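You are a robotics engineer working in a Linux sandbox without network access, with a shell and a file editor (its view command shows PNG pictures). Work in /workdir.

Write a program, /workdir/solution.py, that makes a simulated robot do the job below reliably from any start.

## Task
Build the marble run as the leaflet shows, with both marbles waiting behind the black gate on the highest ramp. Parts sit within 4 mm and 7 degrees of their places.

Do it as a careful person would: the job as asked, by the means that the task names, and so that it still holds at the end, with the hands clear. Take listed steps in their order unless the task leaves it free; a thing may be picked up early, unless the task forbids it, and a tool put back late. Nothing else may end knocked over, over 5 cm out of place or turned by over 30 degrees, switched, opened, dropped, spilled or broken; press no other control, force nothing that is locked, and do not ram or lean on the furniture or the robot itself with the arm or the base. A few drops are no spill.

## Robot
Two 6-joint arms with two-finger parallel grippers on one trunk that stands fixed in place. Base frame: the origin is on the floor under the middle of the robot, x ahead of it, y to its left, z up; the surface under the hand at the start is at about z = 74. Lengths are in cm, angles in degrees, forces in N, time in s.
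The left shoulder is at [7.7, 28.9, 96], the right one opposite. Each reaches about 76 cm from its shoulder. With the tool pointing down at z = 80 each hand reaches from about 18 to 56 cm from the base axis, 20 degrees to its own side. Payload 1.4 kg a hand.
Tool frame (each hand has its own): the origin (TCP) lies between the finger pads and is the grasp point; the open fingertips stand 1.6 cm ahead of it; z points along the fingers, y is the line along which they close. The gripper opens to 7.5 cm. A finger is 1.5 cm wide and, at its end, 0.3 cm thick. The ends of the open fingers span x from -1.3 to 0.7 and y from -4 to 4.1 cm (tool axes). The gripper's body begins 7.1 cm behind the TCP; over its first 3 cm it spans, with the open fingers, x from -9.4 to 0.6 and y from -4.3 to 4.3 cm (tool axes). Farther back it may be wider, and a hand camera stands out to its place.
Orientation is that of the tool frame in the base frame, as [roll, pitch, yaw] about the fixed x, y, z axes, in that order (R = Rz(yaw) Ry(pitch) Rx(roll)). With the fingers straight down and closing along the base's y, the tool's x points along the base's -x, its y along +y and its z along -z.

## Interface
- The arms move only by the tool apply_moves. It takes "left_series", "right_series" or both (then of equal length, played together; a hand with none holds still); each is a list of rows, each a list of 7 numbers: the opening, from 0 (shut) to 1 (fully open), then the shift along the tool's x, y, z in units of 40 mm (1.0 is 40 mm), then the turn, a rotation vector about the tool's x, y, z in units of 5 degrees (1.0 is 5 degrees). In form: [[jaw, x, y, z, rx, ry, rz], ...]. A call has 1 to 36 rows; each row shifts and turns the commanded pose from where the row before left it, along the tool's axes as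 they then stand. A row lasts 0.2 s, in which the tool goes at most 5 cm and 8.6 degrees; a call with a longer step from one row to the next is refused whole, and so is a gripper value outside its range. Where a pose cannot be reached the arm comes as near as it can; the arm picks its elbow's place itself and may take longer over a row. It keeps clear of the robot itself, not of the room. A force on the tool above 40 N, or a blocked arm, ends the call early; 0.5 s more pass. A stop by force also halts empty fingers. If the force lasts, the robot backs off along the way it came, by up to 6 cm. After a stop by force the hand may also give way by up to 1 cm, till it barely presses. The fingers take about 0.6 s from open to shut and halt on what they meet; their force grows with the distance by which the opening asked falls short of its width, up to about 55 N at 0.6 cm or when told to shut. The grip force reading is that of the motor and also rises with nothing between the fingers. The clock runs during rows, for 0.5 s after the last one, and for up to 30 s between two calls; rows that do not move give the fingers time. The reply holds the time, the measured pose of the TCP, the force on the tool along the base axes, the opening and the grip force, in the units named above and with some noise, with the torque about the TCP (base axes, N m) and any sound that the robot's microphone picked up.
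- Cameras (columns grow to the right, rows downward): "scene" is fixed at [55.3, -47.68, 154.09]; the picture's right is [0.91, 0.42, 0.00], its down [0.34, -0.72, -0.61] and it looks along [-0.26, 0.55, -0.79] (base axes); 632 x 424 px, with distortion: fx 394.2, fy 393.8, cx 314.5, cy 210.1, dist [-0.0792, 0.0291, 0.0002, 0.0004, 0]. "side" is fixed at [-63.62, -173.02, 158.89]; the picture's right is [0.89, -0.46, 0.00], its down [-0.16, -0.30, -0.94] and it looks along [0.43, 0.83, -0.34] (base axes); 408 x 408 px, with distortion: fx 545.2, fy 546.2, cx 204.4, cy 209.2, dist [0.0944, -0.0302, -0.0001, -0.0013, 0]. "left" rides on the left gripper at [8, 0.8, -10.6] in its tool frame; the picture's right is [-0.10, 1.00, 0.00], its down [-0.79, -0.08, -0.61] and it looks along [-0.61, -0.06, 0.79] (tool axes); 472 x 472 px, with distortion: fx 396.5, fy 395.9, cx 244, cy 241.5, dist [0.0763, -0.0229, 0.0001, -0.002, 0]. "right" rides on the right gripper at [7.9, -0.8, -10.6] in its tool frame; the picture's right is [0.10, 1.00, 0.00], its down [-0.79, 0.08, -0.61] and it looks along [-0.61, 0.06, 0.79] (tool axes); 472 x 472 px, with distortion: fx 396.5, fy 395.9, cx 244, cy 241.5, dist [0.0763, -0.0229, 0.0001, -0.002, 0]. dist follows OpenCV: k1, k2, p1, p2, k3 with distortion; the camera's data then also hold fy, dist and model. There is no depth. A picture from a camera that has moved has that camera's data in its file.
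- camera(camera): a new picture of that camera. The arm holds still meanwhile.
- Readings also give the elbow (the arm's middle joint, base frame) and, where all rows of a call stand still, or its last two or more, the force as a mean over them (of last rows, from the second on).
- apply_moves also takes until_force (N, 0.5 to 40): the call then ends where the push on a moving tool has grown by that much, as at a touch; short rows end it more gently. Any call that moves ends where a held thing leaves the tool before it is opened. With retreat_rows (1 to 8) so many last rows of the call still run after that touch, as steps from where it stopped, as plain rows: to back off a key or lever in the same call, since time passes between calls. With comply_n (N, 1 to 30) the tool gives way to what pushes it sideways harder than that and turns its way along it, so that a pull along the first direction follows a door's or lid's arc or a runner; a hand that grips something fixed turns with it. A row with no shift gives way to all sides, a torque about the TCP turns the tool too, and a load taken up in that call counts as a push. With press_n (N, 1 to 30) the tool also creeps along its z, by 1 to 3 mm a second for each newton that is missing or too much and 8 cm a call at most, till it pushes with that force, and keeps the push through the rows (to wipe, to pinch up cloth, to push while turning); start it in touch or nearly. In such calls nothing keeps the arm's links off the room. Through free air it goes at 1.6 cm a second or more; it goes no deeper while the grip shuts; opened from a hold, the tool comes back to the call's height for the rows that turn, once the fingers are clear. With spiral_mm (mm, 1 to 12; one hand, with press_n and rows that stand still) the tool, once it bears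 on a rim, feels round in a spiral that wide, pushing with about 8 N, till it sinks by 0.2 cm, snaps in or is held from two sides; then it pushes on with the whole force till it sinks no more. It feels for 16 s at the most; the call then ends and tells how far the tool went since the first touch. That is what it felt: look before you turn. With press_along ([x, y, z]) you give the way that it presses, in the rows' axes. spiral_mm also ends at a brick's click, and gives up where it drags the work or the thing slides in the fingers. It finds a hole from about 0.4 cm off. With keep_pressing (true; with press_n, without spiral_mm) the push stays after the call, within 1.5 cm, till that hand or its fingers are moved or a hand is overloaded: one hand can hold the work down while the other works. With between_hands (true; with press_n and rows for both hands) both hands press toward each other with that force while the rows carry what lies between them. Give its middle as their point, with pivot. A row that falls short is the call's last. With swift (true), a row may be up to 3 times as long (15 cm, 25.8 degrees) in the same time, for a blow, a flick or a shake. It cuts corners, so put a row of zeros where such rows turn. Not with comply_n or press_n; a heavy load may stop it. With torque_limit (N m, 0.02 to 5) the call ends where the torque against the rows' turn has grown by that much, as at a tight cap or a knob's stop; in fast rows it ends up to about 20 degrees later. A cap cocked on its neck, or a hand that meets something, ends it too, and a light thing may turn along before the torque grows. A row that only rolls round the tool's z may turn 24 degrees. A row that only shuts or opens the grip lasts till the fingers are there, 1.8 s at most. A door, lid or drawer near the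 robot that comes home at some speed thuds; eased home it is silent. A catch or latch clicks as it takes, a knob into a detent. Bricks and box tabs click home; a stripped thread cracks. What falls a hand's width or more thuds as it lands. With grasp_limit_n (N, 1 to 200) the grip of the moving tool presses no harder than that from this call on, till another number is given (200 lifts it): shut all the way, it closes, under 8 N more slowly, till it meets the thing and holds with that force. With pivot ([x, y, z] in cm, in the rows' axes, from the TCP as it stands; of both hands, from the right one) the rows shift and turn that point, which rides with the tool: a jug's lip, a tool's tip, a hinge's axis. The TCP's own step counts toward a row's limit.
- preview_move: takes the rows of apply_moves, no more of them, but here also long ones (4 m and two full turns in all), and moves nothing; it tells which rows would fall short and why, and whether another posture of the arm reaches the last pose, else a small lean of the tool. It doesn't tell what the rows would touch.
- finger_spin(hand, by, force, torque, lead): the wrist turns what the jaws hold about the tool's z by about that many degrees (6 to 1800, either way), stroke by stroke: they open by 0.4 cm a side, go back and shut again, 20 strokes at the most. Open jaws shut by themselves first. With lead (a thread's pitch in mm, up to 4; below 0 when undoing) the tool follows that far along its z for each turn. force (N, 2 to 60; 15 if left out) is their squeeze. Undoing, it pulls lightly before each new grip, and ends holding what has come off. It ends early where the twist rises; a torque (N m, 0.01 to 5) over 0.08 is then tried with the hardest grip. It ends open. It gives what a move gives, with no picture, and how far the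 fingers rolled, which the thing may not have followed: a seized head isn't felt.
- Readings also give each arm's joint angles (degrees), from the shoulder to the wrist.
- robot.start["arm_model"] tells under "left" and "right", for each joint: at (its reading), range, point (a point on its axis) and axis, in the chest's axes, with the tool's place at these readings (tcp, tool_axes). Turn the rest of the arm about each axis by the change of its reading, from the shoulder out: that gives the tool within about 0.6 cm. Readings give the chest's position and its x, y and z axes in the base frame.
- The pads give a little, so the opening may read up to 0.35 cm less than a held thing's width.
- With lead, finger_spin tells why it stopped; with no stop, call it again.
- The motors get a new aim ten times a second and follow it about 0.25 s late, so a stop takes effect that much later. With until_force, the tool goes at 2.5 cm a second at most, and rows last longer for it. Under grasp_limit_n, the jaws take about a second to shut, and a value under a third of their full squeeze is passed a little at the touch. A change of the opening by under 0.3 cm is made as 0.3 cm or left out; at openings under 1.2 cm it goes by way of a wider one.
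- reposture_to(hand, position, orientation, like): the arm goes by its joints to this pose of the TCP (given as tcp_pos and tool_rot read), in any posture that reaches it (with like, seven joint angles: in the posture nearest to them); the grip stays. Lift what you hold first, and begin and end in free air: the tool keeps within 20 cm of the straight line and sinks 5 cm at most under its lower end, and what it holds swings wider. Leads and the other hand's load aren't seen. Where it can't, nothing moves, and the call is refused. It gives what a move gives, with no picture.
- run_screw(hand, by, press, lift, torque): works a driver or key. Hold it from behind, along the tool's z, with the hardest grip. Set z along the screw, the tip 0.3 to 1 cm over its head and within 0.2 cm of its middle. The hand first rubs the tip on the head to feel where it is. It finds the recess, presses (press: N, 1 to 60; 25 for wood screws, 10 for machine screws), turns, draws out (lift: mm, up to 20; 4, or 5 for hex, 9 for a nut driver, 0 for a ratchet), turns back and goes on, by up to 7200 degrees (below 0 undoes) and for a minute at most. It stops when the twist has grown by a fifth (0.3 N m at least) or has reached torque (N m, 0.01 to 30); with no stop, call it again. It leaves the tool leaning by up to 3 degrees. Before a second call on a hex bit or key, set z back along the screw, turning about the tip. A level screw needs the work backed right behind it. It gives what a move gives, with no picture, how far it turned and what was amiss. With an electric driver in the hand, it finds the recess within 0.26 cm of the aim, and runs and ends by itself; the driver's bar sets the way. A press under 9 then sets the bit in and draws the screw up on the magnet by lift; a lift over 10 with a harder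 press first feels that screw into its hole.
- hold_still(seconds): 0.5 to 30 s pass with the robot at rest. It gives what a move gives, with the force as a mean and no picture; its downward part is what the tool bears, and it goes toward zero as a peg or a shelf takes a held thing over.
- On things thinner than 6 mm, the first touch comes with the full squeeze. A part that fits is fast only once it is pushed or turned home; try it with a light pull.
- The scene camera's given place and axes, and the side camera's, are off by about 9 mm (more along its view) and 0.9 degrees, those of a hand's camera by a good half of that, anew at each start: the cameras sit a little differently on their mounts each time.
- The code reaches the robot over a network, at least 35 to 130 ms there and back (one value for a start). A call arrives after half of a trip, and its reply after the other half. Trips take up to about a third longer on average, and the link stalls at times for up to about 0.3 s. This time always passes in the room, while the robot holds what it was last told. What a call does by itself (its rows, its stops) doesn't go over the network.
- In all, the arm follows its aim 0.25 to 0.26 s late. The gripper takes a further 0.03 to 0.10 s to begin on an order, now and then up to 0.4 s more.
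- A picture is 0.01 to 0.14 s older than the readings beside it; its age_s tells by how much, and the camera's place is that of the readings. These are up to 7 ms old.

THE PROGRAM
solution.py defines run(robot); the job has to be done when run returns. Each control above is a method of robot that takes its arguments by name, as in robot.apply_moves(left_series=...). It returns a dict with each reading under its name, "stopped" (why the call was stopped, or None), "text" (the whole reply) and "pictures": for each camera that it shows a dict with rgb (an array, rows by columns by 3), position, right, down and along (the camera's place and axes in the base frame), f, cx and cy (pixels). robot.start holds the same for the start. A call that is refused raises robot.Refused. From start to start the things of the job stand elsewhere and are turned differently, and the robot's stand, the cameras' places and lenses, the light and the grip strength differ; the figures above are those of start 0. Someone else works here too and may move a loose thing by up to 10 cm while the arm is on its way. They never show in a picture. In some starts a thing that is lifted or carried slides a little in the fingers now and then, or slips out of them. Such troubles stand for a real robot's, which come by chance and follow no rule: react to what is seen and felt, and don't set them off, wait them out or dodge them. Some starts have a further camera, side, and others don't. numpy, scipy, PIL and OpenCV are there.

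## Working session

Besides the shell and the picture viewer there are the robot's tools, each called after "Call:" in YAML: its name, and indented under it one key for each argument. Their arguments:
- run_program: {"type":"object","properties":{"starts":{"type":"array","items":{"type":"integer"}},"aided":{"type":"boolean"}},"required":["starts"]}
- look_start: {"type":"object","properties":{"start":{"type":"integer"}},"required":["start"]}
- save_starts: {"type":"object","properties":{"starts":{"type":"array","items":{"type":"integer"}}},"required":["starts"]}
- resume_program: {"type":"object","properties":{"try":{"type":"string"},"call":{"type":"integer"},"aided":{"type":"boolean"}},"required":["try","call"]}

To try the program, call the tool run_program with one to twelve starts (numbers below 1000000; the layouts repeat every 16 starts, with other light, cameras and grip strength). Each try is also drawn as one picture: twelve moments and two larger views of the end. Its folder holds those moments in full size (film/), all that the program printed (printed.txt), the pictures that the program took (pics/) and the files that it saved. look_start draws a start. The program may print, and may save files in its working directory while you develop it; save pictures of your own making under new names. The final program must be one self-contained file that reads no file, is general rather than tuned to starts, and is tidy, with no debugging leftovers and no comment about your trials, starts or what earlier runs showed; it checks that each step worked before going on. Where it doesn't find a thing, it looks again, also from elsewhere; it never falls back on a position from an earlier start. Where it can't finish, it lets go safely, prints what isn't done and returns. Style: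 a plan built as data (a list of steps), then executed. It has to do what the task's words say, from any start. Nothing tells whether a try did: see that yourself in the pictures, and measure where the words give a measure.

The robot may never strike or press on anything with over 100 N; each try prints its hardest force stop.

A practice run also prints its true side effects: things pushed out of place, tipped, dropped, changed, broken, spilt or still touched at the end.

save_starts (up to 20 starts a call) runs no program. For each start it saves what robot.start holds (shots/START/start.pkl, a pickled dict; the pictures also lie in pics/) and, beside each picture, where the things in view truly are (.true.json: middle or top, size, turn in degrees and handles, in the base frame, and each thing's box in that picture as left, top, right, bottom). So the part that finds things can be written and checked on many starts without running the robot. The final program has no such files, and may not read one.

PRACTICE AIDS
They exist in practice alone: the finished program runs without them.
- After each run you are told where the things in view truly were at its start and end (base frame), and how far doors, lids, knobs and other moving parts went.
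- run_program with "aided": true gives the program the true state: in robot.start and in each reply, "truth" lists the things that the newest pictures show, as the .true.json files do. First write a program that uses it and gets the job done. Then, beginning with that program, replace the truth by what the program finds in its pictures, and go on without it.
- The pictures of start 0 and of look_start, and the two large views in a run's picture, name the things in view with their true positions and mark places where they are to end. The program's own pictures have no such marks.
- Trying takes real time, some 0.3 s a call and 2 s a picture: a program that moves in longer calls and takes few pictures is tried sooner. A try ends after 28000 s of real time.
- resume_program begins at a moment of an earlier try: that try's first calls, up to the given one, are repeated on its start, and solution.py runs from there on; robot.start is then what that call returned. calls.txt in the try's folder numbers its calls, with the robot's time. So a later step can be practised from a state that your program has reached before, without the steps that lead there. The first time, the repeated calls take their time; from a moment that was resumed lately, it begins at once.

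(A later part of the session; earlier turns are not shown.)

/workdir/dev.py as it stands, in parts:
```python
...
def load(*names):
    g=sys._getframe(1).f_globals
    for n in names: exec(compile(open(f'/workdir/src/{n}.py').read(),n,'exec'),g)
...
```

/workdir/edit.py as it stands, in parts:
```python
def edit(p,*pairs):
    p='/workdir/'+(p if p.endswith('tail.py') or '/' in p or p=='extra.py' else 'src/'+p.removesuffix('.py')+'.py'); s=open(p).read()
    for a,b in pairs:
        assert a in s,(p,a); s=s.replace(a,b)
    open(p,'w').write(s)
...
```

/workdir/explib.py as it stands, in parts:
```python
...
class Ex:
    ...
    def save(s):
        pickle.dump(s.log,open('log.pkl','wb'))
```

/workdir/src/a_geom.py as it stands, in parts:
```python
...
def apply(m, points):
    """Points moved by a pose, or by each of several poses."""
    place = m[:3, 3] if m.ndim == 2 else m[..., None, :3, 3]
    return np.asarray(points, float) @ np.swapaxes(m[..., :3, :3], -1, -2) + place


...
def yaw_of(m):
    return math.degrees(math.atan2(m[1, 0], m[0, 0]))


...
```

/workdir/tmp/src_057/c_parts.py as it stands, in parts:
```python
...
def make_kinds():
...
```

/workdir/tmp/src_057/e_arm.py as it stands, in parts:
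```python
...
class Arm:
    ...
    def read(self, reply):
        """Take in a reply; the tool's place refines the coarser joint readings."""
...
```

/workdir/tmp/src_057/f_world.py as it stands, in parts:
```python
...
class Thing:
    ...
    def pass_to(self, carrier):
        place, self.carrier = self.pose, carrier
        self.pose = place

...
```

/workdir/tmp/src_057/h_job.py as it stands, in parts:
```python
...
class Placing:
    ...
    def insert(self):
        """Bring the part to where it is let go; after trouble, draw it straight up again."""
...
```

Call:
run_program:
  starts: [493442,912227,260148,400861,571769,108513,603414,263047,15344,768303]

```text
start 493442: the program ran to its end; ended at 1049 s after 539 calls; force stops 0; side effects: none; picture: runs/058_start493442/film.png
truly, at the start (base frame, cm): marble run base middle [44.0, 4.0, 75.5], turned 153.0 degrees; catch cup middle [41.0, -21.9, 76.3], turned -90.0 degrees; red post middle [54.5, -21.4, 83.2], turned -90.0 degrees; wooden ramp middle [34.5, 29.4, 78.4], turned -93.0 degrees; yellow post middle [54.6, -28.9, 81.4], turned -90.0 degrees; wooden ramp middle [40.8, 29.1, 78.4], turned -93.0 degrees; green post middle [48.5, -21.4, 79.6], turned -90.0 degrees; wooden ramp middle [47.2, 28.7, 78.4], turned -93.0 degrees; blue post middle [48.6, -28.9, 77.8], turned -90.0 degrees; wooden ramp middle [53.6, 28.4, 78.4], turned -93.0 degrees; start gate middle [41.1, -29.9, 76.7], turned -90.0 degrees; glass marble middle [29.3, -14.4, 75.2], turned 56.0 degrees; glass marble middle [33.8, -27.9, 76.3], turned -90.0 degrees; ramp board middle [43.2, 29.0, 75.6], turned -93.0 degrees; post board middle [43.6, -25.4, 75.1], turned -90.0 degrees
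truly, at the end (base frame, cm): marble run base middle [44.0, 4.0, 75.5], turned 153.0 degrees; catch cup middle [35.6, 0.8, 78.0], turned -102.0 degrees; red post middle [40.4, -0.9, 82.9], turned -27.0 degrees; wooden ramp middle [39.4, 8.2, 81.6], turned -117.0 degrees; yellow post middle [48.9, 0.4, 81.1], turned -27.0 degrees; wooden ramp middle [48.2, 8.6, 85.2], turned 153.0 degrees; green post middle [47.6, 8.9, 79.3], turned -27.0 degrees; wooden ramp middle [48.6, -0.1, 88.8], turned 63.0 degrees; blue post middle [39.1, 7.6, 77.5], turned -117.0 degrees; wooden ramp middle [39.8, -0.6, 92.4], turned -27.0 degrees; start gate middle [42.9, -2.2, 93.4], turned -27.0 degrees; glass marble middle [39.4, -0.4, 93.3], turned 54.0 degrees; glass marble middle [41.6, -1.5, 93.0], turned 160.0 degrees
The marble run is built.
[539c 209p 129s] end, robot time 1049.1 MB 208

start 912227: the program ran to its end; ended at 1257 s after 663 calls; force stops 0; side effects: none; picture: runs/058_start912227/film.png
truly, at the start (base frame, cm): marble run base middle [55.9, 5.6, 75.5], turned 66.0 degrees; catch cup middle [46.4, -21.9, 76.3], turned -89.0 degrees; red post middle [59.9, -21.2, 83.2], turned -89.0 degrees; wooden ramp middle [38.3, 30.0, 78.4], turned -88.0 degrees; yellow post middle [60.0, -28.7, 81.4], turned -89.0 degrees; wooden ramp middle [44.7, 30.3, 78.4], turned -88.0 degrees; green post middle [53.9, -21.3, 79.6], turned -89.0 degrees; wooden ramp middle [51.1, 30.5, 78.4], turned -88.0 degrees; blue post middle [54.0, -28.8, 77.8], turned -89.0 degrees; wooden ramp middle [57.5, 30.8, 78.4], turned -88.0 degrees; start gate middle [46.5, -29.9, 76.7], turned -89.0 degrees; glass marble middle [44.4, -14.0, 75.2], turned -144.0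 degrees; glass marble middle [39.2, -28.0, 76.3], turned -89.0 degrees; post board middle [49.0, -25.4, 75.1], turned -89.0 degrees; ramp board middle [47.1, 30.4, 75.6], turned -88.0 degrees
truly, at the end (base frame, cm): marble run base middle [55.9, 5.6, 75.5], turned 66.0 degrees; catch cup middle [52.4, 13.8, 78.0], turned -67.0 degrees; red post middle [50.9, 9.0, 82.9], turned -24.0 degrees; wooden ramp middle [52.0, 0.8, 88.8], turned -24.0 degrees; yellow post middle [52.5, 0.5, 81.1], turned -24.0 degrees; wooden ramp middle [60.7, 1.7, 85.2], turned 66.0 degrees; green post middle [61.0, 2.2, 79.3], turned -24.0 degrees; wooden ramp middle [59.9, 10.4, 81.6], turned 156.0 degrees; blue post middle [59.3, 10.7, 77.5], turned -24.0 degrees; wooden ramp middle [51.1, 9.5, 92.4], turned -114.0 degrees; start gate middle [49.6, 6.4, 93.4], turned 66.0 degrees; glass marble middle [51.4, 9.9, 93.3], turned -144.0 degrees; glass marble middle [50.2, 7.8, 93.0], turned -23.0 degrees
cup: the base is not where it was
blue post: no direct way to bring a blue post to its place
The marble run is built.
[663c 267p 160s] end, robot time 1257.3 MB 259

start 260148: the program ran to its end; ended at 1075 s after 517 calls; force stops 0; side effects: none; picture: runs/058_start260148/film.png
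truly, at the start (base frame, cm): marble run base middle [42.1, -7.0, 75.5], turned -71.0 degrees; catch cup middle [36.4, -31.7, 76.3], turned 124.0 degrees; red post middle [48.8, -32.4, 83.2], turned -91.0 degrees; wooden ramp middle [32.2, 23.0, 78.4], turned -101.0 degrees; yellow post middle [48.7, -39.9, 81.4], turned -91.0 degrees; wooden ramp middle [38.5, 21.7, 78.4], turned -101.0 degrees; green post middle [42.8, -32.3, 79.6], turned -91.0 degrees; wooden ramp middle [44.6, 15.8, 78.1], turned -96.0 degrees; blue post middle [42.7, -39.8, 77.8], turned -91.0 degrees; wooden ramp middle [51.1, 19.3, 78.4], turned -101.0 degrees; start gate middle [35.1, -40.6, 76.7], turned -91.0 degrees; glass marble middle [28.0, -31.5, 76.3], turned -91.0 degrees; glass marble middle [27.9, -38.5, 76.3], turned -91.0 degrees; post board middle [37.7, -36.2, 75.1], turned -91.0 degrees; ramp board middle [40.9, 21.3, 75.6], turned -101.0 degrees; marble run leaflet middle [72.3, -13.2, 87.3], turned -77.0 degrees
truly, at the end (base frame, cm): marble run base middle [42.1, -7.0, 75.5], turned -71.0 degrees; catch cup middle [50.4, -10.7, 78.0], turned 7.0 degrees; red post middle [48.1, -6.1, 82.9], turned -71.0 degrees; wooden ramp middle [42.5, -13.2, 81.6], turned 19.0 degrees; yellow post middle [41.2, -1.0, 81.1], turned -71.0 degrees; wooden ramp middle [36.0, -7.4, 85.2], turned -71.0 degrees; green post middle [36.2, -8.0, 79.3], turned -71.0 degrees; wooden ramp middle [48.3, -6.6, 92.4], turned 109.0 degrees; blue post middle [43.1, -13.0, 77.5], turned -71.0 degrees; wooden ramp middle [41.7, -0.8, 88.8], turned -161.0 degrees; start gate middle [47.3, -3.3, 93.4], turned -71.0 degrees; glass marble middle [48.8, -6.9, 93.3], turned -114.0 degrees; glass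 marble middle [47.5, -4.8, 93.0], turned 149.0 degrees
The marble run is built.
[517c 198p 108s] end, robot time 1074.8 MB 262

start 400861: the program ran to its end; ended at 1028 s after 530 calls; force stops 0; side effects: none; picture: runs/058_start400861/film.png
truly, at the start (base frame, cm): marble run base middle [39.9, -3.1, 75.5], turned -92.0 degrees; catch cup middle [36.0, -32.4, 76.3], turned -90.0 degrees; red post middle [49.5, -31.9, 83.2], turned -90.0 degrees; wooden ramp middle [28.9, 21.3, 78.4], turned -93.0 degrees; yellow post middle [49.6, -39.4, 81.4], turned -90.0 degrees; wooden ramp middle [35.3, 21.1, 78.4], turned -93.0 degrees; green post middle [43.5, -31.9, 79.6], turned -90.0 degrees; wooden ramp middle [41.7, 20.8, 78.4], turned -93.0 degrees; blue post middle [43.6, -39.4, 77.8], turned -90.0 degrees; wooden ramp middle [49.6, 24.1, 78.1], turned 73.0 degrees; start gate middle [36.1, -40.4, 76.7], turned -90.0 degrees; glass marble middle [28.3, -19.3, 75.2], turned -36.0 degrees; glass marble middle [28.8, -38.5, 76.3], turned -90.0 degrees; post board middle [38.6, -35.9, 75.1], turned -90.0 degrees; ramp board middle [37.7, 21.0, 75.6], turned -93.0 degrees; marble run leaflet middle [73.2, -8.7, 87.3], turned -78.0 degrees
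truly, at the end (base frame, cm): marble run base middle [47.1, -7.7, 75.5], turned -91.0 degrees; catch cup middle [53.6, -13.7, 78.0], turned -61.0 degrees; red post middle [53.0, -8.8, 82.9], turned 89.0 degrees; wooden ramp middle [41.1, -6.0, 85.2], turned -91.0 degrees; yellow post middle [48.1, -1.7, 81.1], turned -1.0 degrees; wooden ramp middle [48.8, -1.7, 88.8], turned 179.0 degrees; green post middle [41.1, -6.6, 79.3], turned -91.0 degrees; wooden ramp middle [53.1, -9.4, 92.4], turned 89.0 degrees; blue post middle [46.0, -13.7, 77.5], turned -91.0 degrees; wooden ramp middle [45.3, -13.6, 81.6], turned -1.0 degrees; start gate middle [53.1, -5.9, 93.4], turned -91.0 degrees; glass marble middle [53.3, -9.9, 93.3], turned -86.0 degrees; glass marble middle [53.3, -7.4, 93.0], turned 107.0 degrees
the left hand does not find the base where it seemed to be
The marble run is built.
[530c 212p 120s] end, robot time 1027.5 MB 261

start 571769: the program ran to its end; ended at 954 s after 473 calls; force stops 0; side effects: none; picture: runs/058_start571769/film.png
truly, at the start (base frame, cm): marble run base middle [36.2, 4.3, 75.5], turned -38.0 degrees; catch cup middle [31.8, -21.7, 76.3], turned -100.0 degrees; red post middle [45.2, -23.5, 83.2], turned -100.0 degrees; wooden ramp middle [26.3, 30.3, 78.4], turned -87.0 degrees; yellow post middle [43.9, -30.9, 81.4], turned -100.0 degrees; wooden ramp middle [32.7, 30.6, 78.4], turned -87.0 degrees; green post middle [39.3, -22.5, 79.6], turned -100.0 degrees; wooden ramp middle [39.1, 30.9, 78.4], turned -87.0 degrees; blue post middle [37.1, -26.4, 77.8], turned 15.0 degrees; wooden ramp middle [45.5, 31.2, 78.4], turned -87.0 degrees; start gate middle [30.4, -29.5, 76.7], turned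 -100.0 degrees; glass marble middle [25.5, -17.4, 76.1], turned -2.0 degrees; glass marble middle [23.6, -26.3, 76.3], turned -100.0 degrees; ramp board middle [35.1, 30.7, 75.6], turned -87.0 degrees; post board middle [33.6, -25.5, 75.1], turned -100.0 degrees; marble run leaflet middle [70.1, 1.3, 87.3], turned -78.0 degrees
truly, at the end (base frame, cm): marble run base middle [36.2, 4.3, 75.5], turned -38.0 degrees; catch cup middle [45.0, 5.8, 78.0], turned -48.0 degrees; red post middle [40.6, 8.4, 82.9], turned -38.0 degrees; wooden ramp middle [41.1, 8.1, 92.4], turned 142.0 degrees; yellow post middle [32.1, 8.8, 81.1], turned -128.0 degrees; wooden ramp middle [32.5, 9.2, 88.8], turned -128.0 degrees; green post middle [31.7, 0.2, 79.3], turned -37.0 degrees; wooden ramp middle [31.2, 0.5, 85.2], turned -37.0 degrees; blue post middle [40.3, -0.2, 77.5], turned 52.0 degrees; wooden ramp middle [40.0, -0.7, 81.6], turned 52.0 degrees; start gate middle [38.4, 10.2, 93.4], turned -38.0 degrees; glass marble middle [41.4, 7.7, 93.3], turned -34.0 degrees; glass marble middle [39.3, 9.0, 93.0], turned 104.0 degrees
The marble run is built.
[473c 177p 123s] end, robot time 954.0 MB 211

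start 108513: the program ran to its end; ended at 1008 s after 476 calls; force stops 0; side effects: none; picture: runs/058_start108513/film.png
truly, at the start (base frame, cm): marble run base middle [38.0, 2.0, 75.5], turned 46.0 degrees; catch cup middle [35.7, -20.8, 76.3], turned -91.0 degrees; red post middle [49.2, -20.6, 83.2], turned -91.0 degrees; wooden ramp middle [32.4, 27.8, 78.4], turned -90.0 degrees; yellow post middle [49.0, -28.1, 81.4], turned -91.0 degrees; wooden ramp middle [38.8, 27.8, 78.4], turned -90.0 degrees; green post middle [43.2, -20.5, 79.6], turned -91.0 degrees; wooden ramp middle [45.2, 27.8, 78.4], turned -90.0 degrees; blue post middle [43.0, -28.0, 77.8], turned -91.0 degrees; wooden ramp middle [51.6, 27.8, 78.4], turned -90.0 degrees; start gate middle [35.5, -28.8, 76.7], turned -91.0 degrees; glass marble middle [27.6, -16.5, 76.1], turned 42.0 degrees; glass marble middle [28.2, -26.7, 76.3], turned -91.0 degrees; ramp board middle [41.2, 27.8, 75.6], turned -90.0 degrees; post board middle [38.1, -24.4, 75.1], turned -91.0 degrees; marble run leaflet middle [72.4, 7.4, 87.3], turned -105.0 degrees
truly, at the end (base frame, cm): marble run base middle [38.0, 2.0, 75.5], turned 46.0 degrees; catch cup middle [37.4, 10.9, 78.0], turned -49.0 degrees; red post middle [34.4, 6.9, 82.9], turned -44.0 degrees; wooden ramp middle [43.3, 5.2, 81.6], turned 136.0 degrees; yellow post middle [33.1, -1.6, 81.1], turned 46.0 degrees; wooden ramp middle [41.2, -3.3, 85.2], turned 46.0 degrees; green post middle [41.6, -2.8, 79.3], turned -44.0 degrees; wooden ramp middle [32.7, -1.2, 88.8], turned -44.0 degrees; blue post middle [42.9, 5.7, 77.5], turned -44.0 degrees; wooden ramp middle [34.8, 7.4, 92.4], turned -134.0 degrees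; start gate middle [32.4, 4.8, 93.4], turned -134.0 degrees; glass marble middle [35.0, 7.7, 93.3], turned -78.0 degrees; glass marble middle [33.5, 5.8, 93.0], turned -164.0 degrees
The marble run is built.
[476c 177p 113s] end, robot time 1007.9 MB 216

start 603414: the program ran to its end; ended at 1019 s after 507 calls; force stops 0; side effects: none; picture: runs/058_start603414/film.png
truly, at the start (base frame, cm): marble run base middle [41.9, -6.1, 75.5], turned -143.0 degrees; catch cup middle [42.0, -31.5, 76.3], turned -90.0 degrees; red post middle [55.5, -31.0, 83.2], turned -90.0 degrees; wooden ramp middle [36.4, 21.5, 78.4], turned -90.0 degrees; yellow post middle [55.5, -38.5, 81.4], turned -90.0 degrees; wooden ramp middle [42.8, 21.5, 78.4], turned -90.0 degrees; green post middle [49.5, -31.0, 79.6], turned -90.0 degrees; wooden ramp middle [49.2, 21.4, 78.4], turned -90.0 degrees; blue post middle [49.5, -38.5, 77.8], turned -90.0 degrees; wooden ramp middle [55.6, 21.4, 78.4], turned -90.0 degrees; start gate middle [42.0, -39.5, 76.7], turned -90.0 degrees; glass marble middle [32.3, -23.6, 75.2], turned 131.0 degrees; glass marble middle [36.1, -35.7, 76.1], turned -37.0 degrees; post board middle [44.5, -35.0, 75.1], turned -90.0 degrees; ramp board middle [45.2, 21.5, 75.6], turned -90.0 degrees
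truly, at the end (base frame, cm): marble run base middle [41.9, -6.1, 75.5], turned -143.0 degrees; catch cup middle [41.2, -15.0, 78.0], turned 53.0 degrees; red post middle [44.7, -11.5, 82.9], turned -53.0 degrees; wooden ramp middle [36.2, -8.5, 81.6], turned -53.0 degrees; yellow post middle [47.3, -3.3, 81.1], turned -53.0 degrees; wooden ramp middle [39.5, -0.4, 85.2], turned -143.0 degrees; green post middle [39.1, -0.8, 79.3], turned 37.0 degrees; wooden ramp middle [47.7, -3.8, 88.8], turned 127.0 degrees; blue post middle [36.5, -9.0, 77.5], turned -53.0 degrees; wooden ramp middle [44.3, -11.9, 92.4], turned 37.0 degrees; start gate middle [47.0, -9.8, 93.4], turned 37.0 degrees; glass marble middle [43.9, -12.1, 93.3], turned -60.0 degrees; glass marble middle [45.7, -10.4, 93.0], turned -53.0 degrees
The marble run is built.
[507c 186p 112s] end, robot time 1019.0 MB 211

start 263047: the program ran to its end; ended at 968 s after 436 calls; force stops 0; side effects: none; picture: runs/058_start263047/film.png
truly, at the start (base frame, cm): marble run base middle [37.7, -8.2, 75.5], turned -23.0 degrees; catch cup middle [31.3, -30.5, 76.3], turned -3.0 degrees; red post middle [43.6, -28.9, 83.2], turned -77.0 degrees; wooden ramp middle [22.5, 18.3, 78.4], turned -92.0 degrees; yellow post middle [45.3, -36.2, 81.4], turned -77.0 degrees; wooden ramp middle [28.9, 18.1, 78.4], turned -92.0 degrees; green post middle [37.7, -30.2, 79.6], turned -77.0 degrees; wooden ramp middle [35.3, 17.9, 78.4], turned -92.0 degrees; blue post middle [39.5, -37.5, 77.8], turned -77.0 degrees; wooden ramp middle [41.7, 17.6, 78.4], turned -92.0 degrees; start gate middle [32.4, -40.3, 76.7], turned -77.0 degrees; glass marble middle [23.2, -33.2, 76.3], turned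 -77.0 degrees; glass marble middle [26.8, -40.0, 76.1], turned -37.0 degrees; post board middle [33.8, -35.3, 75.1], turned -77.0 degrees; ramp board middle [31.3, 18.0, 75.6], turned -92.0 degrees; marble run leaflet middle [68.3, -11.7, 87.3], turned -90.0 degrees
truly, at the end (base frame, cm): marble run base middle [37.7, -8.2, 75.5], turned -23.0 degrees; catch cup middle [45.8, -4.4, 78.0], turned 63.0 degrees; red post middle [41.0, -3.1, 82.9], turned -23.0 degrees; wooden ramp middle [41.5, -3.3, 92.4], turned 157.0 degrees; yellow post middle [32.6, -5.0, 81.1], turned 67.0 degrees; wooden ramp middle [42.6, -12.0, 81.6], turned 67.0 degrees; green post middle [34.5, -13.3, 79.3], turned -23.0 degrees; wooden ramp middle [33.9, -13.1, 85.2], turned -23.0 degrees; blue post middle [42.8, -11.5, 77.5], turned -23.0 degrees; wooden ramp middle [32.8, -4.4, 88.8], turned -113.0 degrees; start gate middle [38.3, -2.0, 93.4], turned -23.0 degrees; glass marble middle [42.0, -3.2, 93.3], turned 78.0 degrees; glass marble middle [39.6, -2.6, 93.0], turned 113.0 degrees
The marble run is built.
[436c 156p 99s] end, robot time 968.3 MB 198

start 15344: the program ran to its end; ended at 983 s after 444 calls; force stops 0; side effects: none; picture: runs/058_start15344/film.png
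truly, at the start (base frame, cm): marble run base middle [41.3, -2.3, 75.5], turned -94.0 degrees; catch cup middle [31.9, -22.5, 76.3], turned -93.0 degrees; red post middle [45.4, -22.8, 83.2], turned -93.0 degrees; wooden ramp middle [24.0, 22.3, 78.4], turned -71.0 degrees; yellow post middle [45.0, -30.3, 81.4], turned -93.0 degrees; wooden ramp middle [30.1, 24.5, 78.4], turned -71.0 degrees; green post middle [39.4, -22.5, 79.6], turned -93.0 degrees; wooden ramp middle [36.1, 26.6, 78.4], turned -71.0 degrees; blue post middle [35.7, -30.2, 77.8], turned 119.0 degrees; wooden ramp middle [43.7, 23.7, 78.1], turned -68.0 degrees; start gate middle [31.5, -30.5, 76.7], turned -93.0 degrees; glass marble middle [21.8, -11.6, 75.2], turned 93.0 degrees; glass marble middle [24.3, -28.1, 76.3], turned -93.0 degrees; ramp board middle [32.3, 25.2, 75.6], turned -71.0 degrees; post board middle [34.2, -26.2, 75.1], turned -93.0 degrees; marble run leaflet middle [66.9, 4.3, 87.3], turned -95.0 degrees
truly, at the end (base frame, cm): marble run base middle [41.3, -2.3, 75.5], turned -94.0 degrees; catch cup middle [47.4, -8.8, 78.0], turned -98.0 degrees; red post middle [47.2, -3.7, 82.9], turned -94.0 degrees; wooden ramp middle [47.2, -4.4, 92.4], turned 86.0 degrees; yellow post middle [42.7, 3.6, 81.1], turned -4.0 degrees; wooden ramp middle [35.4, -0.3, 85.2], turned -94.0 degrees; green post middle [35.4, -0.9, 79.3], turned -94.0 degrees; wooden ramp middle [39.3, -8.2, 81.6], turned -4.0 degrees; blue post middle [39.9, -8.3, 77.5], turned 176.0 degrees; wooden ramp middle [43.3, 3.6, 88.8], turned 176.0 degrees; start gate middle [47.5, -0.9, 93.4], turned -94.0 degrees; glass marble middle [47.1, -4.8, 93.3], turned -169.0 degrees; glass marble middle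 [47.3, -2.4, 93.0], turned 178.0 degrees
The marble run is built.
[444c 165p 113s] end, robot time 983.3 MB 220

start 768303: the program ran to its end; ended at 1132 s after 531 calls; force stops 0; side effects: none; picture: runs/058_start768303/film.png
truly, at the start (base frame, cm): marble run base middle [46.5, -4.5, 75.5], turned -81.0 degrees; catch cup middle [42.0, -28.5, 76.3], turned 104.0 degrees; red post middle [56.3, -27.6, 83.2], turned -92.0 degrees; wooden ramp middle [33.8, 20.8, 78.4], turned -77.0 degrees; yellow post middle [56.1, -35.1, 81.4], turned -92.0 degrees; wooden ramp middle [40.1, 22.2, 78.4], turned -77.0 degrees; green post middle [50.3, -27.4, 79.6], turned -92.0 degrees; wooden ramp middle [46.3, 23.6, 78.4], turned -77.0 degrees; blue post middle [50.1, -34.9, 77.8], turned -92.0 degrees; wooden ramp middle [52.6, 25.0, 78.4], turned -77.0 degrees; start gate middle [42.5, -35.6, 76.7], turned -92.0 degrees; glass marble middle [45.6, -20.1, 75.2], turned 151.0 degrees; glass marble middle [35.3, -33.4, 76.3], turned -92.0 degrees; ramp board middle [42.4, 22.7, 75.6], turned -77.0 degrees; post board middle [45.2, -31.2, 75.1], turned -92.0 degrees; marble run leaflet middle [72.1, 2.1, 87.3], turned -88.0 degrees
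truly, at the end (base frame, cm): marble run base middle [46.5, -4.5, 75.5], turned -81.0 degrees; catch cup middle [54.1, -9.3, 78.0], turned -96.0 degrees; red post middle [52.6, -4.5, 82.9], turned -80.0 degrees; wooden ramp middle [52.7, -5.1, 92.4], turned 100.0 degrees; yellow post middle [46.6, 1.6, 81.1], turned -81.0 degrees; wooden ramp middle [47.2, 1.7, 88.8], turned -171.0 degrees; green post middle [40.5, -4.5, 79.3], turned -81.0 degrees; wooden ramp middle [40.4, -3.9, 85.2], turned -81.0 degrees; blue post middle [46.6, -10.6, 77.5], turned -81.0 degrees; wooden ramp middle [45.9, -10.7, 81.6], turned 9.0 degrees; start gate middle [52.2, -1.7, 93.4], turned -80.0 degrees; glass marble middle [53.1, -5.5, 93.3], turned -167.0 degrees; glass marble middle [52.1, -3.2, 93.0], turned 124.0 degrees
The marble run is built.
[531c 204p 112s] end, robot time 1132.2 MB 262
```

```bash
cd /workdir && ./st 058 && for d in runs/058_start*; do echo == $d; grep -h "GONE\|ASTRAY\|TROUBLE" $d/log.txt | cut -c1-150 | head -6; done; grep -n -B14 -A6 "TROUBLE the base is not" runs/058_start912227/log.txt | cut -c1-220
```

```text
058_start15344 tries: | troubles 0 stops 0 forget 0 [444c 165p 113s] end, robot time 983.3 M
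058_start108513 tries: gate:3 | troubles 0 stops 0 forget 0 [476c 177p 113s] end, robot time 1007.9 
058_start260148 tries: cup:2 | troubles 1 stops 0 forget 0 [517c 198p 108s] end, robot time 1074.8 
058_start263047 tries: | troubles 0 stops 0 forget 0 [436c 156p 99s] end, robot time 968.3 MB
058_start400861 tries: | troubles 1 stops 0 forget 0 [530c 212p 120s] end, robot time 1027.5 
058_start493442 tries: gate:7 | troubles 2 stops 0 forget 0 [539c 209p 129s] end, robot time 1049.1 
058_start571769 tries: | troubles 0 stops 0 forget 0 [473c 177p 123s] end, robot time 954.0 M
058_start603414 tries: | troubles 0 stops 0 forget 0 [507c 186p 112s] end, robot time 1019.0 
058_start768303 tries: yellow:2 | troubles 0 stops 0 forget 0 [531c 204p 112s] end, robot time 1132.2 
058_start912227 tries: blue:2 gate:2 | troubles 2 stops 0 forget 1 [663c 267p 160s] end, robot time 1257.3 
== runs/058_start108513
== runs/058_start15344
== runs/058_start260148
[63c 23p 29s] TROUBLE no free way for the left arm
== runs/058_start263047
== runs/058_start400861
[35c 13p 27s] TROUBLE the left hand does not find the base where it seemed to be
== runs/058_start493442
[416c 155p 100s] TROUBLE no free way for the left arm
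[461c 178p 112s] TROUBLE no free way for the left arm
== runs/058_start571769
== runs/058_start603414
== runs/058_start768303
== runs/058_start912227
[86c 30p 46s] TROUBLE the base is not where it was
[150c 35p 49s] TROUBLE no direct way to bring a blue post to its place
61-[73c 25p 45s]   . see h 1.02 miss [ 0.17 -0.11  0.38 -0.12 -0.04] held 0.66/134 [-0. -0.  0.] build 0.70/191 [ 0.01 -0.05  0.  ]
62-[74c 25p 45s]   . pulse [ 0.    0.    0.   -0.2   0.57 -0.14] -> [ 0.01 -0.03 -0.01 -0.3   0.6   0.  ] K [0.8  1.15 1.11]
63-[76c 27p 45s]   . aside True 0.70/353 0.60/244 ['0.64/135', '0.56/109'] [ 0.   -0.    0.02] bias [-0.2  -0.07 -0.06]
64-[76c 27p 45s]   . see h 1.11 miss [ 0.   -0.04  0.53  0.27  0.33] held 0.66/134 [-0. -0.  0.] build 0.69/194 [0.01 0.01 0.04]
65-[76c 27p 45s]   lined up h 1.11 [ 0.   -0.04  0.53  0.27  0.33] bias [0.12 0.19 0.01] 
66-[78c 27p 45s]   . follow right [ 0.11 -0.62  0.02  0.49  0.32 -0.01]
67-[81c 29p 46s]   . aside True 0.71/313 0.61/240 ['0.63/131', '0.58/109'] [-0.48  0.48  1.32] bias [-0.9  0.  -0.2]
68-[81c 29p 46s]   . see h 0.09 miss [-0.04 -0.07  0.66 -0.47  0.25] held 0.66/134 [-0. -0.  0.] build 0.68/191 [-0.05  0.04 -0.01]
69-[81c 29p 46s]   pressed to -0.58: h 0.09 F [1.  2.2 0.5] slid [-0. -0.  0.] 
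70-[81c 29p 46s]   entered h 0.09 off 0.04 
71-[82c 29p 46s]   . follow left [ 0.66 -0.42  0.59 -0.1   0.34  0.09]
72-[83c 29p 46s]   . follow left [ 0.38 -0.07 -0.5   0.07  0.92  0.79]
73-[84c 29p 46s]   grip right 7.5 7.5
74-[85c 29p 46s]   . follow right [-0.09 -0.22  0.79 -0.76 -0.04  0.29]
75:[86c 30p 46s] TROUBLE the base is not where it was
76-[88c 30p 46s]   . follow left [-0.21 -0.15  0.37 -0.29 -0.45 -1.42]
77-[89c 31p 46s] WORK cup
78-[90c 31p 46s]   . follow left [-0.12  0.39 -0.61  0.52 -0.11 -0.03]
79-[91c 32p 46s]   CHECK cup right 0.60/507/0.8 0.74/136/0.8 0.72/151/0.9 [ 0.07 -0.   -0.02  0.24  0.02 -0.  ] 
80-[91c 32p 46s] WORK blue post
81-[91c 32p 47s] route blue post [ 53.95 -27.81  77.88] None
```

```bash
cd /workdir && python3 - <<'EOF'
import pickle,numpy as np
np.set_printoptions(precision=2,suppress=True,linewidth=170)
D=pickle.load(open('runs/058_start912227/dev.pkl','rb'))
for n in (29,30,31):
    for f in D['shots'][n]['fits']: print(n,D['shots'][n]['arm'],f['names'][:3],'%.2f/%d/%.2f'%(f['match'],f['count'],f['share']),f['x'][:6])
EOF
python3 view.py 058_start912227 2 1 30:0 30:1 && ./lg 058_start493442 "WORK gate" | grep -v "follow\|pulse" | grep "WORK\|route\|lined\|entered\|side views\|TROUB\|CHECK" | cut -c1-190 | head -50
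```

```text
29 left ['base'] 0.71/313/0.63 [-0.23 -0.05  0.04 -0.09 -0.18 -0.15]
29 left ['joint'] 0.61/109/0.72 [-0.48 -0.    0.48 -0.03  1.32  0.07]
30 right ['base', 'cup'] 0.36/308/0.50 [-0.09  0.13 -0.03 -0.16 -0.06 -0.03]
30 right ['base', 'cup'] 0.38/269/0.43 [ 0.2   0.13 -0.26 -1.51 -0.93  1.96]
31 left ['base'] 0.82/369/0.82 [-0.21 -0.08 -0.16 -0.16  0.1  -0.05]
30; right; base+cup 0.36/308
30; right; base+cup 0.38/269
[379c 139p 91s] WORK gate
[379c 139p 92s] route gate [40.11 -30.44 76.79] ['take right .3 [-. . 4.5] [.2 . -1.]', 'put right 1.6 [-. . 4.5] [.2 . -1.]']
[389c 142p 93s] WORK gate
[389c 142p 93s] route gate [39.85 -30.43 81.2] ['put right 1.7 [-. . 4.5] [.2 . -1.]']
[412c 153p 99s] lined up h 1.98 [.01 . .25 -.17 .26] bias [-. . .] 
[414c 154p 100s] entered h 1.07 off .03 
[416c 155p 100s] side views 0 ray [-.37 .12 -.92]
[416c 155p 100s] TROUBLE no free way for the left arm
[423c 159p 102s] lined up h 1.85 [.02 .03 .27 -.13 -.02] bias [. -. .] 
[425c 160p 103s] entered h 1.30 off .11 
[437c 166p 106s] lined up h 1.96 [-.02 .01 -.09 .11 .12] bias [. .02 -.] 
[439c 167p 106s] entered h 1.22 off .07 
[443c 169p 107s] lined up h 1.91 [.03 .02 -.42 -.14 -.07] bias [-.04 -.01 .] 
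[445c 170p 108s] entered h 1.25 off .26 
[457c 176p 111s] lined up h 2.16 [.02 .02 -.24 -.51 -.13] bias [.07 -.02 .] 
[459c 177p 111s] entered h 1.21 off .25 
[461c 178p 112s] side views 0 ray [-.35 .11 -.93]
[461c 178p 112s] TROUBLE no free way for the left arm
[470c 183p 114s] lined up h 2.21 [.01 -.02 .19 -.37 .03] bias [-.06 .05 -.] 
[472c 184p 114s] entered h 1.29 off .24 
[486c 191p 117s] lined up h 2.08 [.03 .01 -.5 -.63 -.07] bias [.01 -.05 .] 
[494c 194p 118s] entered h .12 off .62 
[497c 195p 119s] CHECK gate right .63/1640/0.5 .53/94/0.8 .59/113/0.9 [.01 .03 .04 1. -.12 .38] 
[497c 195p 119s] WORK first marble
[497c 195p 120s] route marble [32.49 -28.23 76.05] ['take right 1.8 [-.2 . .9] [. . -1.]', 'put right 1.7 [-.2 . .9] [. . -1.]']
[508c 198p 120s] WORK first marble
[508c 198p 120s] route marble [32.88 -28.3 80.92] ['put right 1.6 [. -. .7] [-. -. -1.]']
[513c 200p 121s] lined up h -.08 [-.1 -.01 -.38 .17 .13] bias [. . .] 
[516c 201p 122s] CHECK first marble right .64/1618/0.4 .76/46/0.9 .79/47/0.9 [-.03 -.01 .11 -. -. -.] 
[516c 201p 122s] WORK second marble
[516c 201p 122s] route marble [28.1 -14.88 75.15] ['take right 1.8 [-.2 . .9] [. . -1.]', 'put right 1.9 [-.2 . .9] [. . -1.]']
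[525c 204p 123s] WORK second marble
[525c 204p 123s] route marble [28.21 -14.94 79.62] ['put right 2.0 [-.2 -. .9] [-. -. -1.]']
[532c 207p 125s] lined up h -.10 [-.08 -.05 -.15 .23 .03] bias [. . .] 
[535c 208p 125s] CHECK second marble right .63/1142/0.3 .69/38/0.7 .70/37/0.7 [-. -.09 .1 . . -.] 
[535c 208p 125s] WORK cup
[538c 209p 126s] CHECK cup right .64/2002/0.5 .48/98/0.6 .55/98/0.6 [.01 .06 -.02 -.14 -.23 .] 
[538c 209p 127s] CHECK ramp on the blue post right .65/2018/0.5 .66/465/0.9 .66/465/0.9 [-.01 .05 -.02 .55 .27 -.21] 
[538c 209p 127s] CHECK ramp on the green post right .65/2018/0.5 .65/290/0.6 .64/287/0.6 [.03 .06 .04 1.03 -.04 .03] 
[538c 209p 127s] CHECK ramp on the yellow post right .65/2016/0.5 .73/115/0.2 .72/116/0.2 [-.06 -.04 .04 -.54 .13 -.41] 
[538c 209p 128s] CHECK ramp on the red post right .65/2017/0.5 .75/441/0.8 .75/441/0.8 [.01 -.06 -.05 -.11 -.45 .87] 
[538c 209p 128s] CHECK first marble right .65/2022/0.5 .60/30/0.6 .68/29/0.6 [.03 .09 .03 . -. -.] 
[538c 209p 129s] CHECK second marble right .65/1996/0.5 .35/47/0.9 .44/45/0.9 [.1 .04 .03 . . -.] 
```

View /workdir/tmp/m.png

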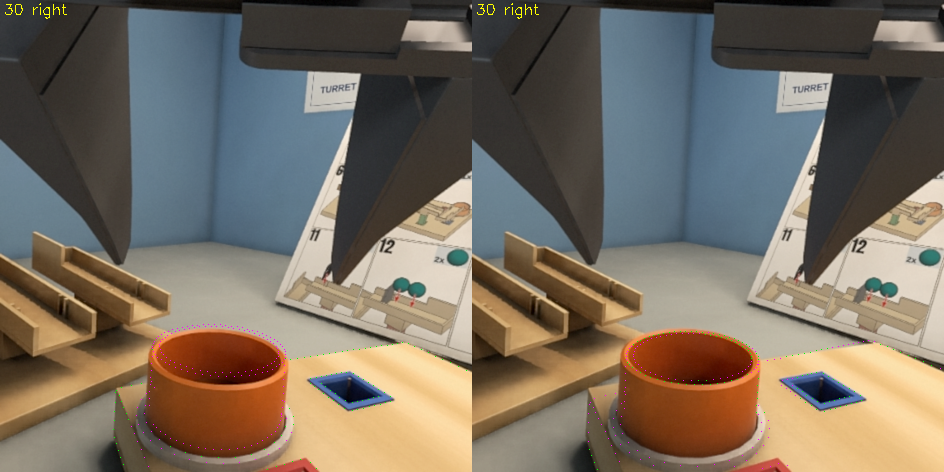

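```bash
cd /workdir && cat > tmp/e59.py <<'EOF'
from edit import edit, between
edit('h_job', ("""        thing.pass_to(self.built['base'])
        self.built[step.label] = thing
""", """        thing.pass_to(self.built['base'])
        thing.pose, self.built[step.label] = self.built[step.on].pose @ step.seat, thing
"""))
EOF
python3 -c "exec(open('tmp/e59.py').read())"; cat > tmp/lf.py <<'EOF'
import glob,pickle,json,numpy as np,sys
np.set_printoptions(precision=1,suppress=True,linewidth=170)
sys.path.insert(0,'tmp'); import final_057 as S
K=S.make_kinds()['leaflet']
true={}
for f in glob.glob('shots/*/pics/*.true.json'):
    n=int(f.split('/')[1])%16
    for t in json.load(open(f))['things']:
        if 'leaflet' in t['name']: true[n]=t
for d in sorted(sum([glob.glob(f'runs/{r}_start*') for r in sys.argv[1:]],[])):
    D=pickle.load(open(d+'/dev.pkl','rb')); n=int(d.split('start')[1])%16
    sh=D['shots'][max(D['shots'])]; L=[t for t in sh['things'] if t[0]=='leaflet']
    t=true.get(n)
    if not L: print(d[5:],n,'NONE',t and t['centre']); continue
    c=S.apply(L[0][1],K.middle); print(d[5:].ljust(16),n,c,'%.0f'%S.yaw_of(L[0][1]),'| err',t and (c[:2]-t['centre'][:2]),t and round(S.yaw_of(L[0][1])-t['yaw']))
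EOF
python3 tmp/lf.py 053 054 055 056 058; sed -n '/^def make_kinds/,$p' src/c_parts.py; grep -n "def make_leaflet" -A14 src/c_parts.py
```

```text
053_start192     0 [70.2  4.7 87.3] -95 | err [3.3 0.4] 0
053_start193     1 [ 73.7 -24.   87.3] -90 | err [  1.3 -31.3] 15
053_start194     2 [76.8 -3.2 87.3] -83 | err None None
053_start195     3 [86.   5.5 87.3] -96 | err None None
053_start199     7 [70.3 -9.9 87.3] -90 | err [2.  1.8] 0
053_start200     8 [76.8  2.1 87.3] -79 | err [1.8 0.2] 0
053_start202     10 [69.1 -8.  87.3] -105 | err [0.9 0.1] -4
053_start207     15 [73.3  3.7 87.3] -88 | err [1.2 1.6] 1
053_start223     15 [ 72.3 -24.6  87.3] -87 | err [  0.2 -26.7] 2
054_start227     3 [ 83.7 -12.9  87.3] -96 | err None None
054_start228     4 [ 75.9 -13.7  87.3] -90 | err [ 3.6 -0.5] -13
054_start229     5 [59.9  3.7 87.3] -74 | err None None
054_start230     6 [ 78.7 -10.9  87.3] -98 | err None None
054_start233     9 [70.8  1.8 87.3] -78 | err [0.7 0.5] 0
054_start235     11 [77.4 -8.3 87.3] -90 | err [7.  3.2] -4
054_start236     12 [69.9 -4.4 87.3] -72 | err [1.9 1.7] 1
054_start237     13 [74.5 -8.1 87.3] -78 | err [1.3 0.6] 0
054_start238     14 [81.5  6.  87.3] -78 | err None None
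055_start229     5 [84.1 -7.3 87.3] -76 | err None None
055_start240     0 [73.8 11.3 87.3] -91 | err [6.9 7. ] 4
055_start241     1 [ 75.2 -20.2  87.3] -90 | err [  2.8 -27.5] 15
055_start242     2 [76.  -1.7 87.3] -82 | err None None
055_start245     5 [71.4  1.  87.3] -80 | err None None
055_start247     7 [ 71.  -11.7  87.3] -91 | err [2.7 0. ] -1
055_start248     8 [76.1  2.8 87.3] -78 | err [1.1 0.9] 1
055_start250     10 [78.4  1.6 87.3] -90 | err [10.2  9.7] 11
055_start255     15 [72.6  4.9 87.3] -87 | err [0.5 2.8] 2
056_start256     0 [82.  10.5 87.3] -101 | err [15.1  6.2] -6
056_start257     1 [74.5 10.5 87.3] -105 | err [2.1 3.2] 0
056_start259     3 [87.4  5.  87.3] -96 | err None None
056_start261 5 NONE None
056_start264     8 [76.2  3.2 87.3] -78 | err [1.2 1.3] 1
056_start265     9 [71.4  2.1 87.3] -79 | err [1.3 0.8] -1
056_start267     11 [ 71.  -11.7  87.3] -88 | err [ 0.6 -0.2] -2
056_start268     12 [69.3 -4.7 87.3] -73 | err [1.3 1.4] 0
056_start270     14 [80.6  7.2 87.3] -77 | err None None
058_start108513  1 [74.6  5.9 87.3] -105 | err [ 2.2 -1.4] 0
058_start15344   0 [69.7  4.9 87.3] -95 | err [2.8 0.6] 0
058_start260148  4 [ 74.1 -12.2  87.3] -76 | err [1.8 1. ] 1
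058_start263047  7 [ 70.5 -11.1  87.3] -90 | err [2.2 0.6] 0
058_start400861  13 [75.2 -8.4 87.3] -78 | err [2.  0.3] 0
058_start493442  2 [76.9 -2.9 87.3] -83 | err None None
058_start571769  9 [70.4  2.4 87.3] -79 | err [0.3 1.1] -1
058_start603414  6 [ 78.7 -10.2  87.3] -98 | err None None
058_start768303  15 [73.7  4.  87.3] -88 | err [1.6 1.9] 1
058_start912227  3 [85.7  6.  87.3] -95 | err None None
def make_kinds():
    holders = [(x, y, 1.5, 1.5, 1.4) for x, y in HOLDERS.values()]
    holders += [(4.5, -2.5, 0.67, 2.03, 0.9), (2.5, -9.8, 0.8, 0.8, 0.3), (-4.5, -9.8, 0.8, 0.8, 0.3)]
    pegs = [(x, y, 1.0, 1.0, 2.3) for x, y in PEGS]
    return {'base': make_base(), 'leaflet': make_leaflet(),
            'post board': make_board(28, holders), 'ramp board': make_board(27, pegs),
            'cup': make_cup(), 'ramp': make_ramp(), 'gate': make_gate(), 'marble': make_marble(),
            **{colour + ' post': make_post(colour) for colour in POSTS}}
189:def make_leaflet():
190-    sheet = block((-21, 21), (0, 0.2), (0, 29.7), pose(axes=turn((-26.8, 0, 0))))
191-    return Kind(Shape([sheet], 'white', 1.2), step=1.5,
192-                solids=[sheet, Solid(np.r_[sheet.corners, [(-15, 19.3, 0), (15, 19.3, 0)]])])
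193-
194-
195-def make_post(colour):
196-    half = POSTS[colour] / 2
197-    holds = [*grasps((0, 0, half - 1.3), EY, -EZ, range(-100, 101, 10), 2.0, gap=1.6),
198-             *grasps((0, 0, max(half - 4.5, 0)), EY, -EZ, range(-120, 121, 15), 2.0, gap=1.6, cost=1.0),
199-             *grasps((0, 0, half - 1.3), EY, -EZ, (-100, -75, 75, 100), 2.0, gap=1.6, depth=1.2, cost=1.0)]
200-    # The hand's camera is to see the post's foot, and not from above, where its tilt does not show.
201-    feet = np.array([apply(inverse(grasp.tool), -half * EZ) for grasp in holds])
202-    aside = np.array([np.hypot(*apply(grasp.tool, CAMERA)[:2]) for grasp in holds])
203-    blind = 1.9 * ramp_up(aside, 5.5, 2.5) + 2.3 * ramp_up(unit(feet - CAMERA) @ GAZE, 0.89, 0.84)
```

```bash
cd /workdir && cat > tmp/lf2.py <<'EOF'
import glob,pickle,json,numpy as np,sys
np.set_printoptions(precision=0,suppress=True,linewidth=170)
sys.path.insert(0,'tmp'); import final_057 as S
K=S.make_kinds()['leaflet']
for r in sys.argv[1:]:
    d=glob.glob(f'runs/{r}')[0]
    D=pickle.load(open(d+'/dev.pkl','rb'))
    n=[n for n in sorted(D['shots']) if any(f['names']==['leaflet'] for f in D['shots'][n]['fits'])][-1]
    F=[f for f in D['shots'][n]['fits'] if f['names']==['leaflet']]
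    F.sort(key=lambda f:-(f['match']-0.12)*f['share'])
    print(r,n,' | '.join('%s %.2f/%.1f'%(S.apply(f['poses'][0],K.middle)[:2],f['match'],f['share']) for f in F[:4]))
EOF
python3 tmp/lf2.py 053_start193 053_start223 054_start235 055_start240 055_start250 056_start256 054_start227 056_start261 055_start229 056_start257 058_start15344 058_start768303 056_start267; python3 view.py 053_start223 1 1 6:none; cp tmp/m.png tmp/m1.png;  python3 view.py 056_start256 1 1 6:none; cp tmp/m.png tmp/m2.png; python3 view.py 055_start250 1 1 6:none; cp tmp/m.png tmp/m3.png; python3 view.py 053_start193 1 1 6:none; python3 -c "
from PIL import Image
I=[Image.open('tmp/m%s.png'%k).convert('RGB').resize((480,322)) for k in ('1','2','3','')]
M=Image.new('RGB',(960,644))
for k,i in enumerate(I): M.paste(i,(k%2*480,k//2*322))
M.save('tmp/m.png')"
```

```text
053_start193 7 [74. 26.] 0.24/1.0 | [ 74. -10.] 0.27/0.7 | [74. 17.] 0.22/1.0 | [74.  8.] 0.21/1.0
053_start223 7 [73.  7.] 0.30/1.0 | [73. 15.] 0.23/1.0 | [73. 15.] 0.23/1.0 | [ 72. -25.] 0.19/0.7
054_start235 7 [77. -8.] 0.32/1.0 | [ 71. -11.] 0.31/1.0 | [ 77. -20.] 0.28/0.7 | [77.  2.] 0.22/1.0
055_start240 7 [74. 11.] 0.28/1.0 | [74. 19.] 0.24/1.0 | [74. -4.] 0.23/1.0 | [ 74. -13.] 0.21/1.0
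055_start250 7 [78.  2.] 0.32/0.7 | [72. 15.] 0.25/1.0 | [78. 22.] 0.27/0.8 | [72.  7.] 0.24/1.0
056_start256 7 [82. 10.] 0.25/0.9 | [70.  4.] 0.22/1.0 | [89. 16.] 0.17/0.7 | [84. 23.] 0.16/0.9
054_start227 7 [86.  6.] 0.24/0.8 | [86. 10.] 0.23/0.7 | [88. 21.] 0.25/0.7 | [90.  2.] 0.25/0.6
056_start261 7 [56.  1.] 0.09/1.0 | [ 60. -19.] 0.04/0.7 | [53. -0.] 0.05/0.9 | [55. 25.] 0.05/1.0
055_start229 9 [84. -7.] 0.27/0.5 | [68. -7.] 0.24/0.5 | [ 72. -20.] 0.20/0.8 | [66.  1.] 0.26/0.4
056_start257 7 [75. 11.] 0.29/1.0 | [74.  8.] 0.29/1.0 | [ 70. -24.] 0.18/0.6 | [79.  4.] 0.15/1.0
058_start15344 7 [70.  5.] 0.33/1.0 | [76. 11.] 0.24/1.0 | [76. -3.] 0.24/1.0 | [71. 14.] 0.23/1.0
058_start768303 7 [74.  4.] 0.32/1.0 | [73. 17.] 0.24/1.0 | [ 88. -17.] 0.22/1.0 | [ 88. -13.] 0.22/1.0
056_start267 7 [ 71. -12.] 0.30/0.9 | [94. -4.] 0.17/0.9 | [84. -7.] 0.17/0.9 | [ 70. -15.] 0.13/0.9
6; right
6; right
6; right
6; right
```

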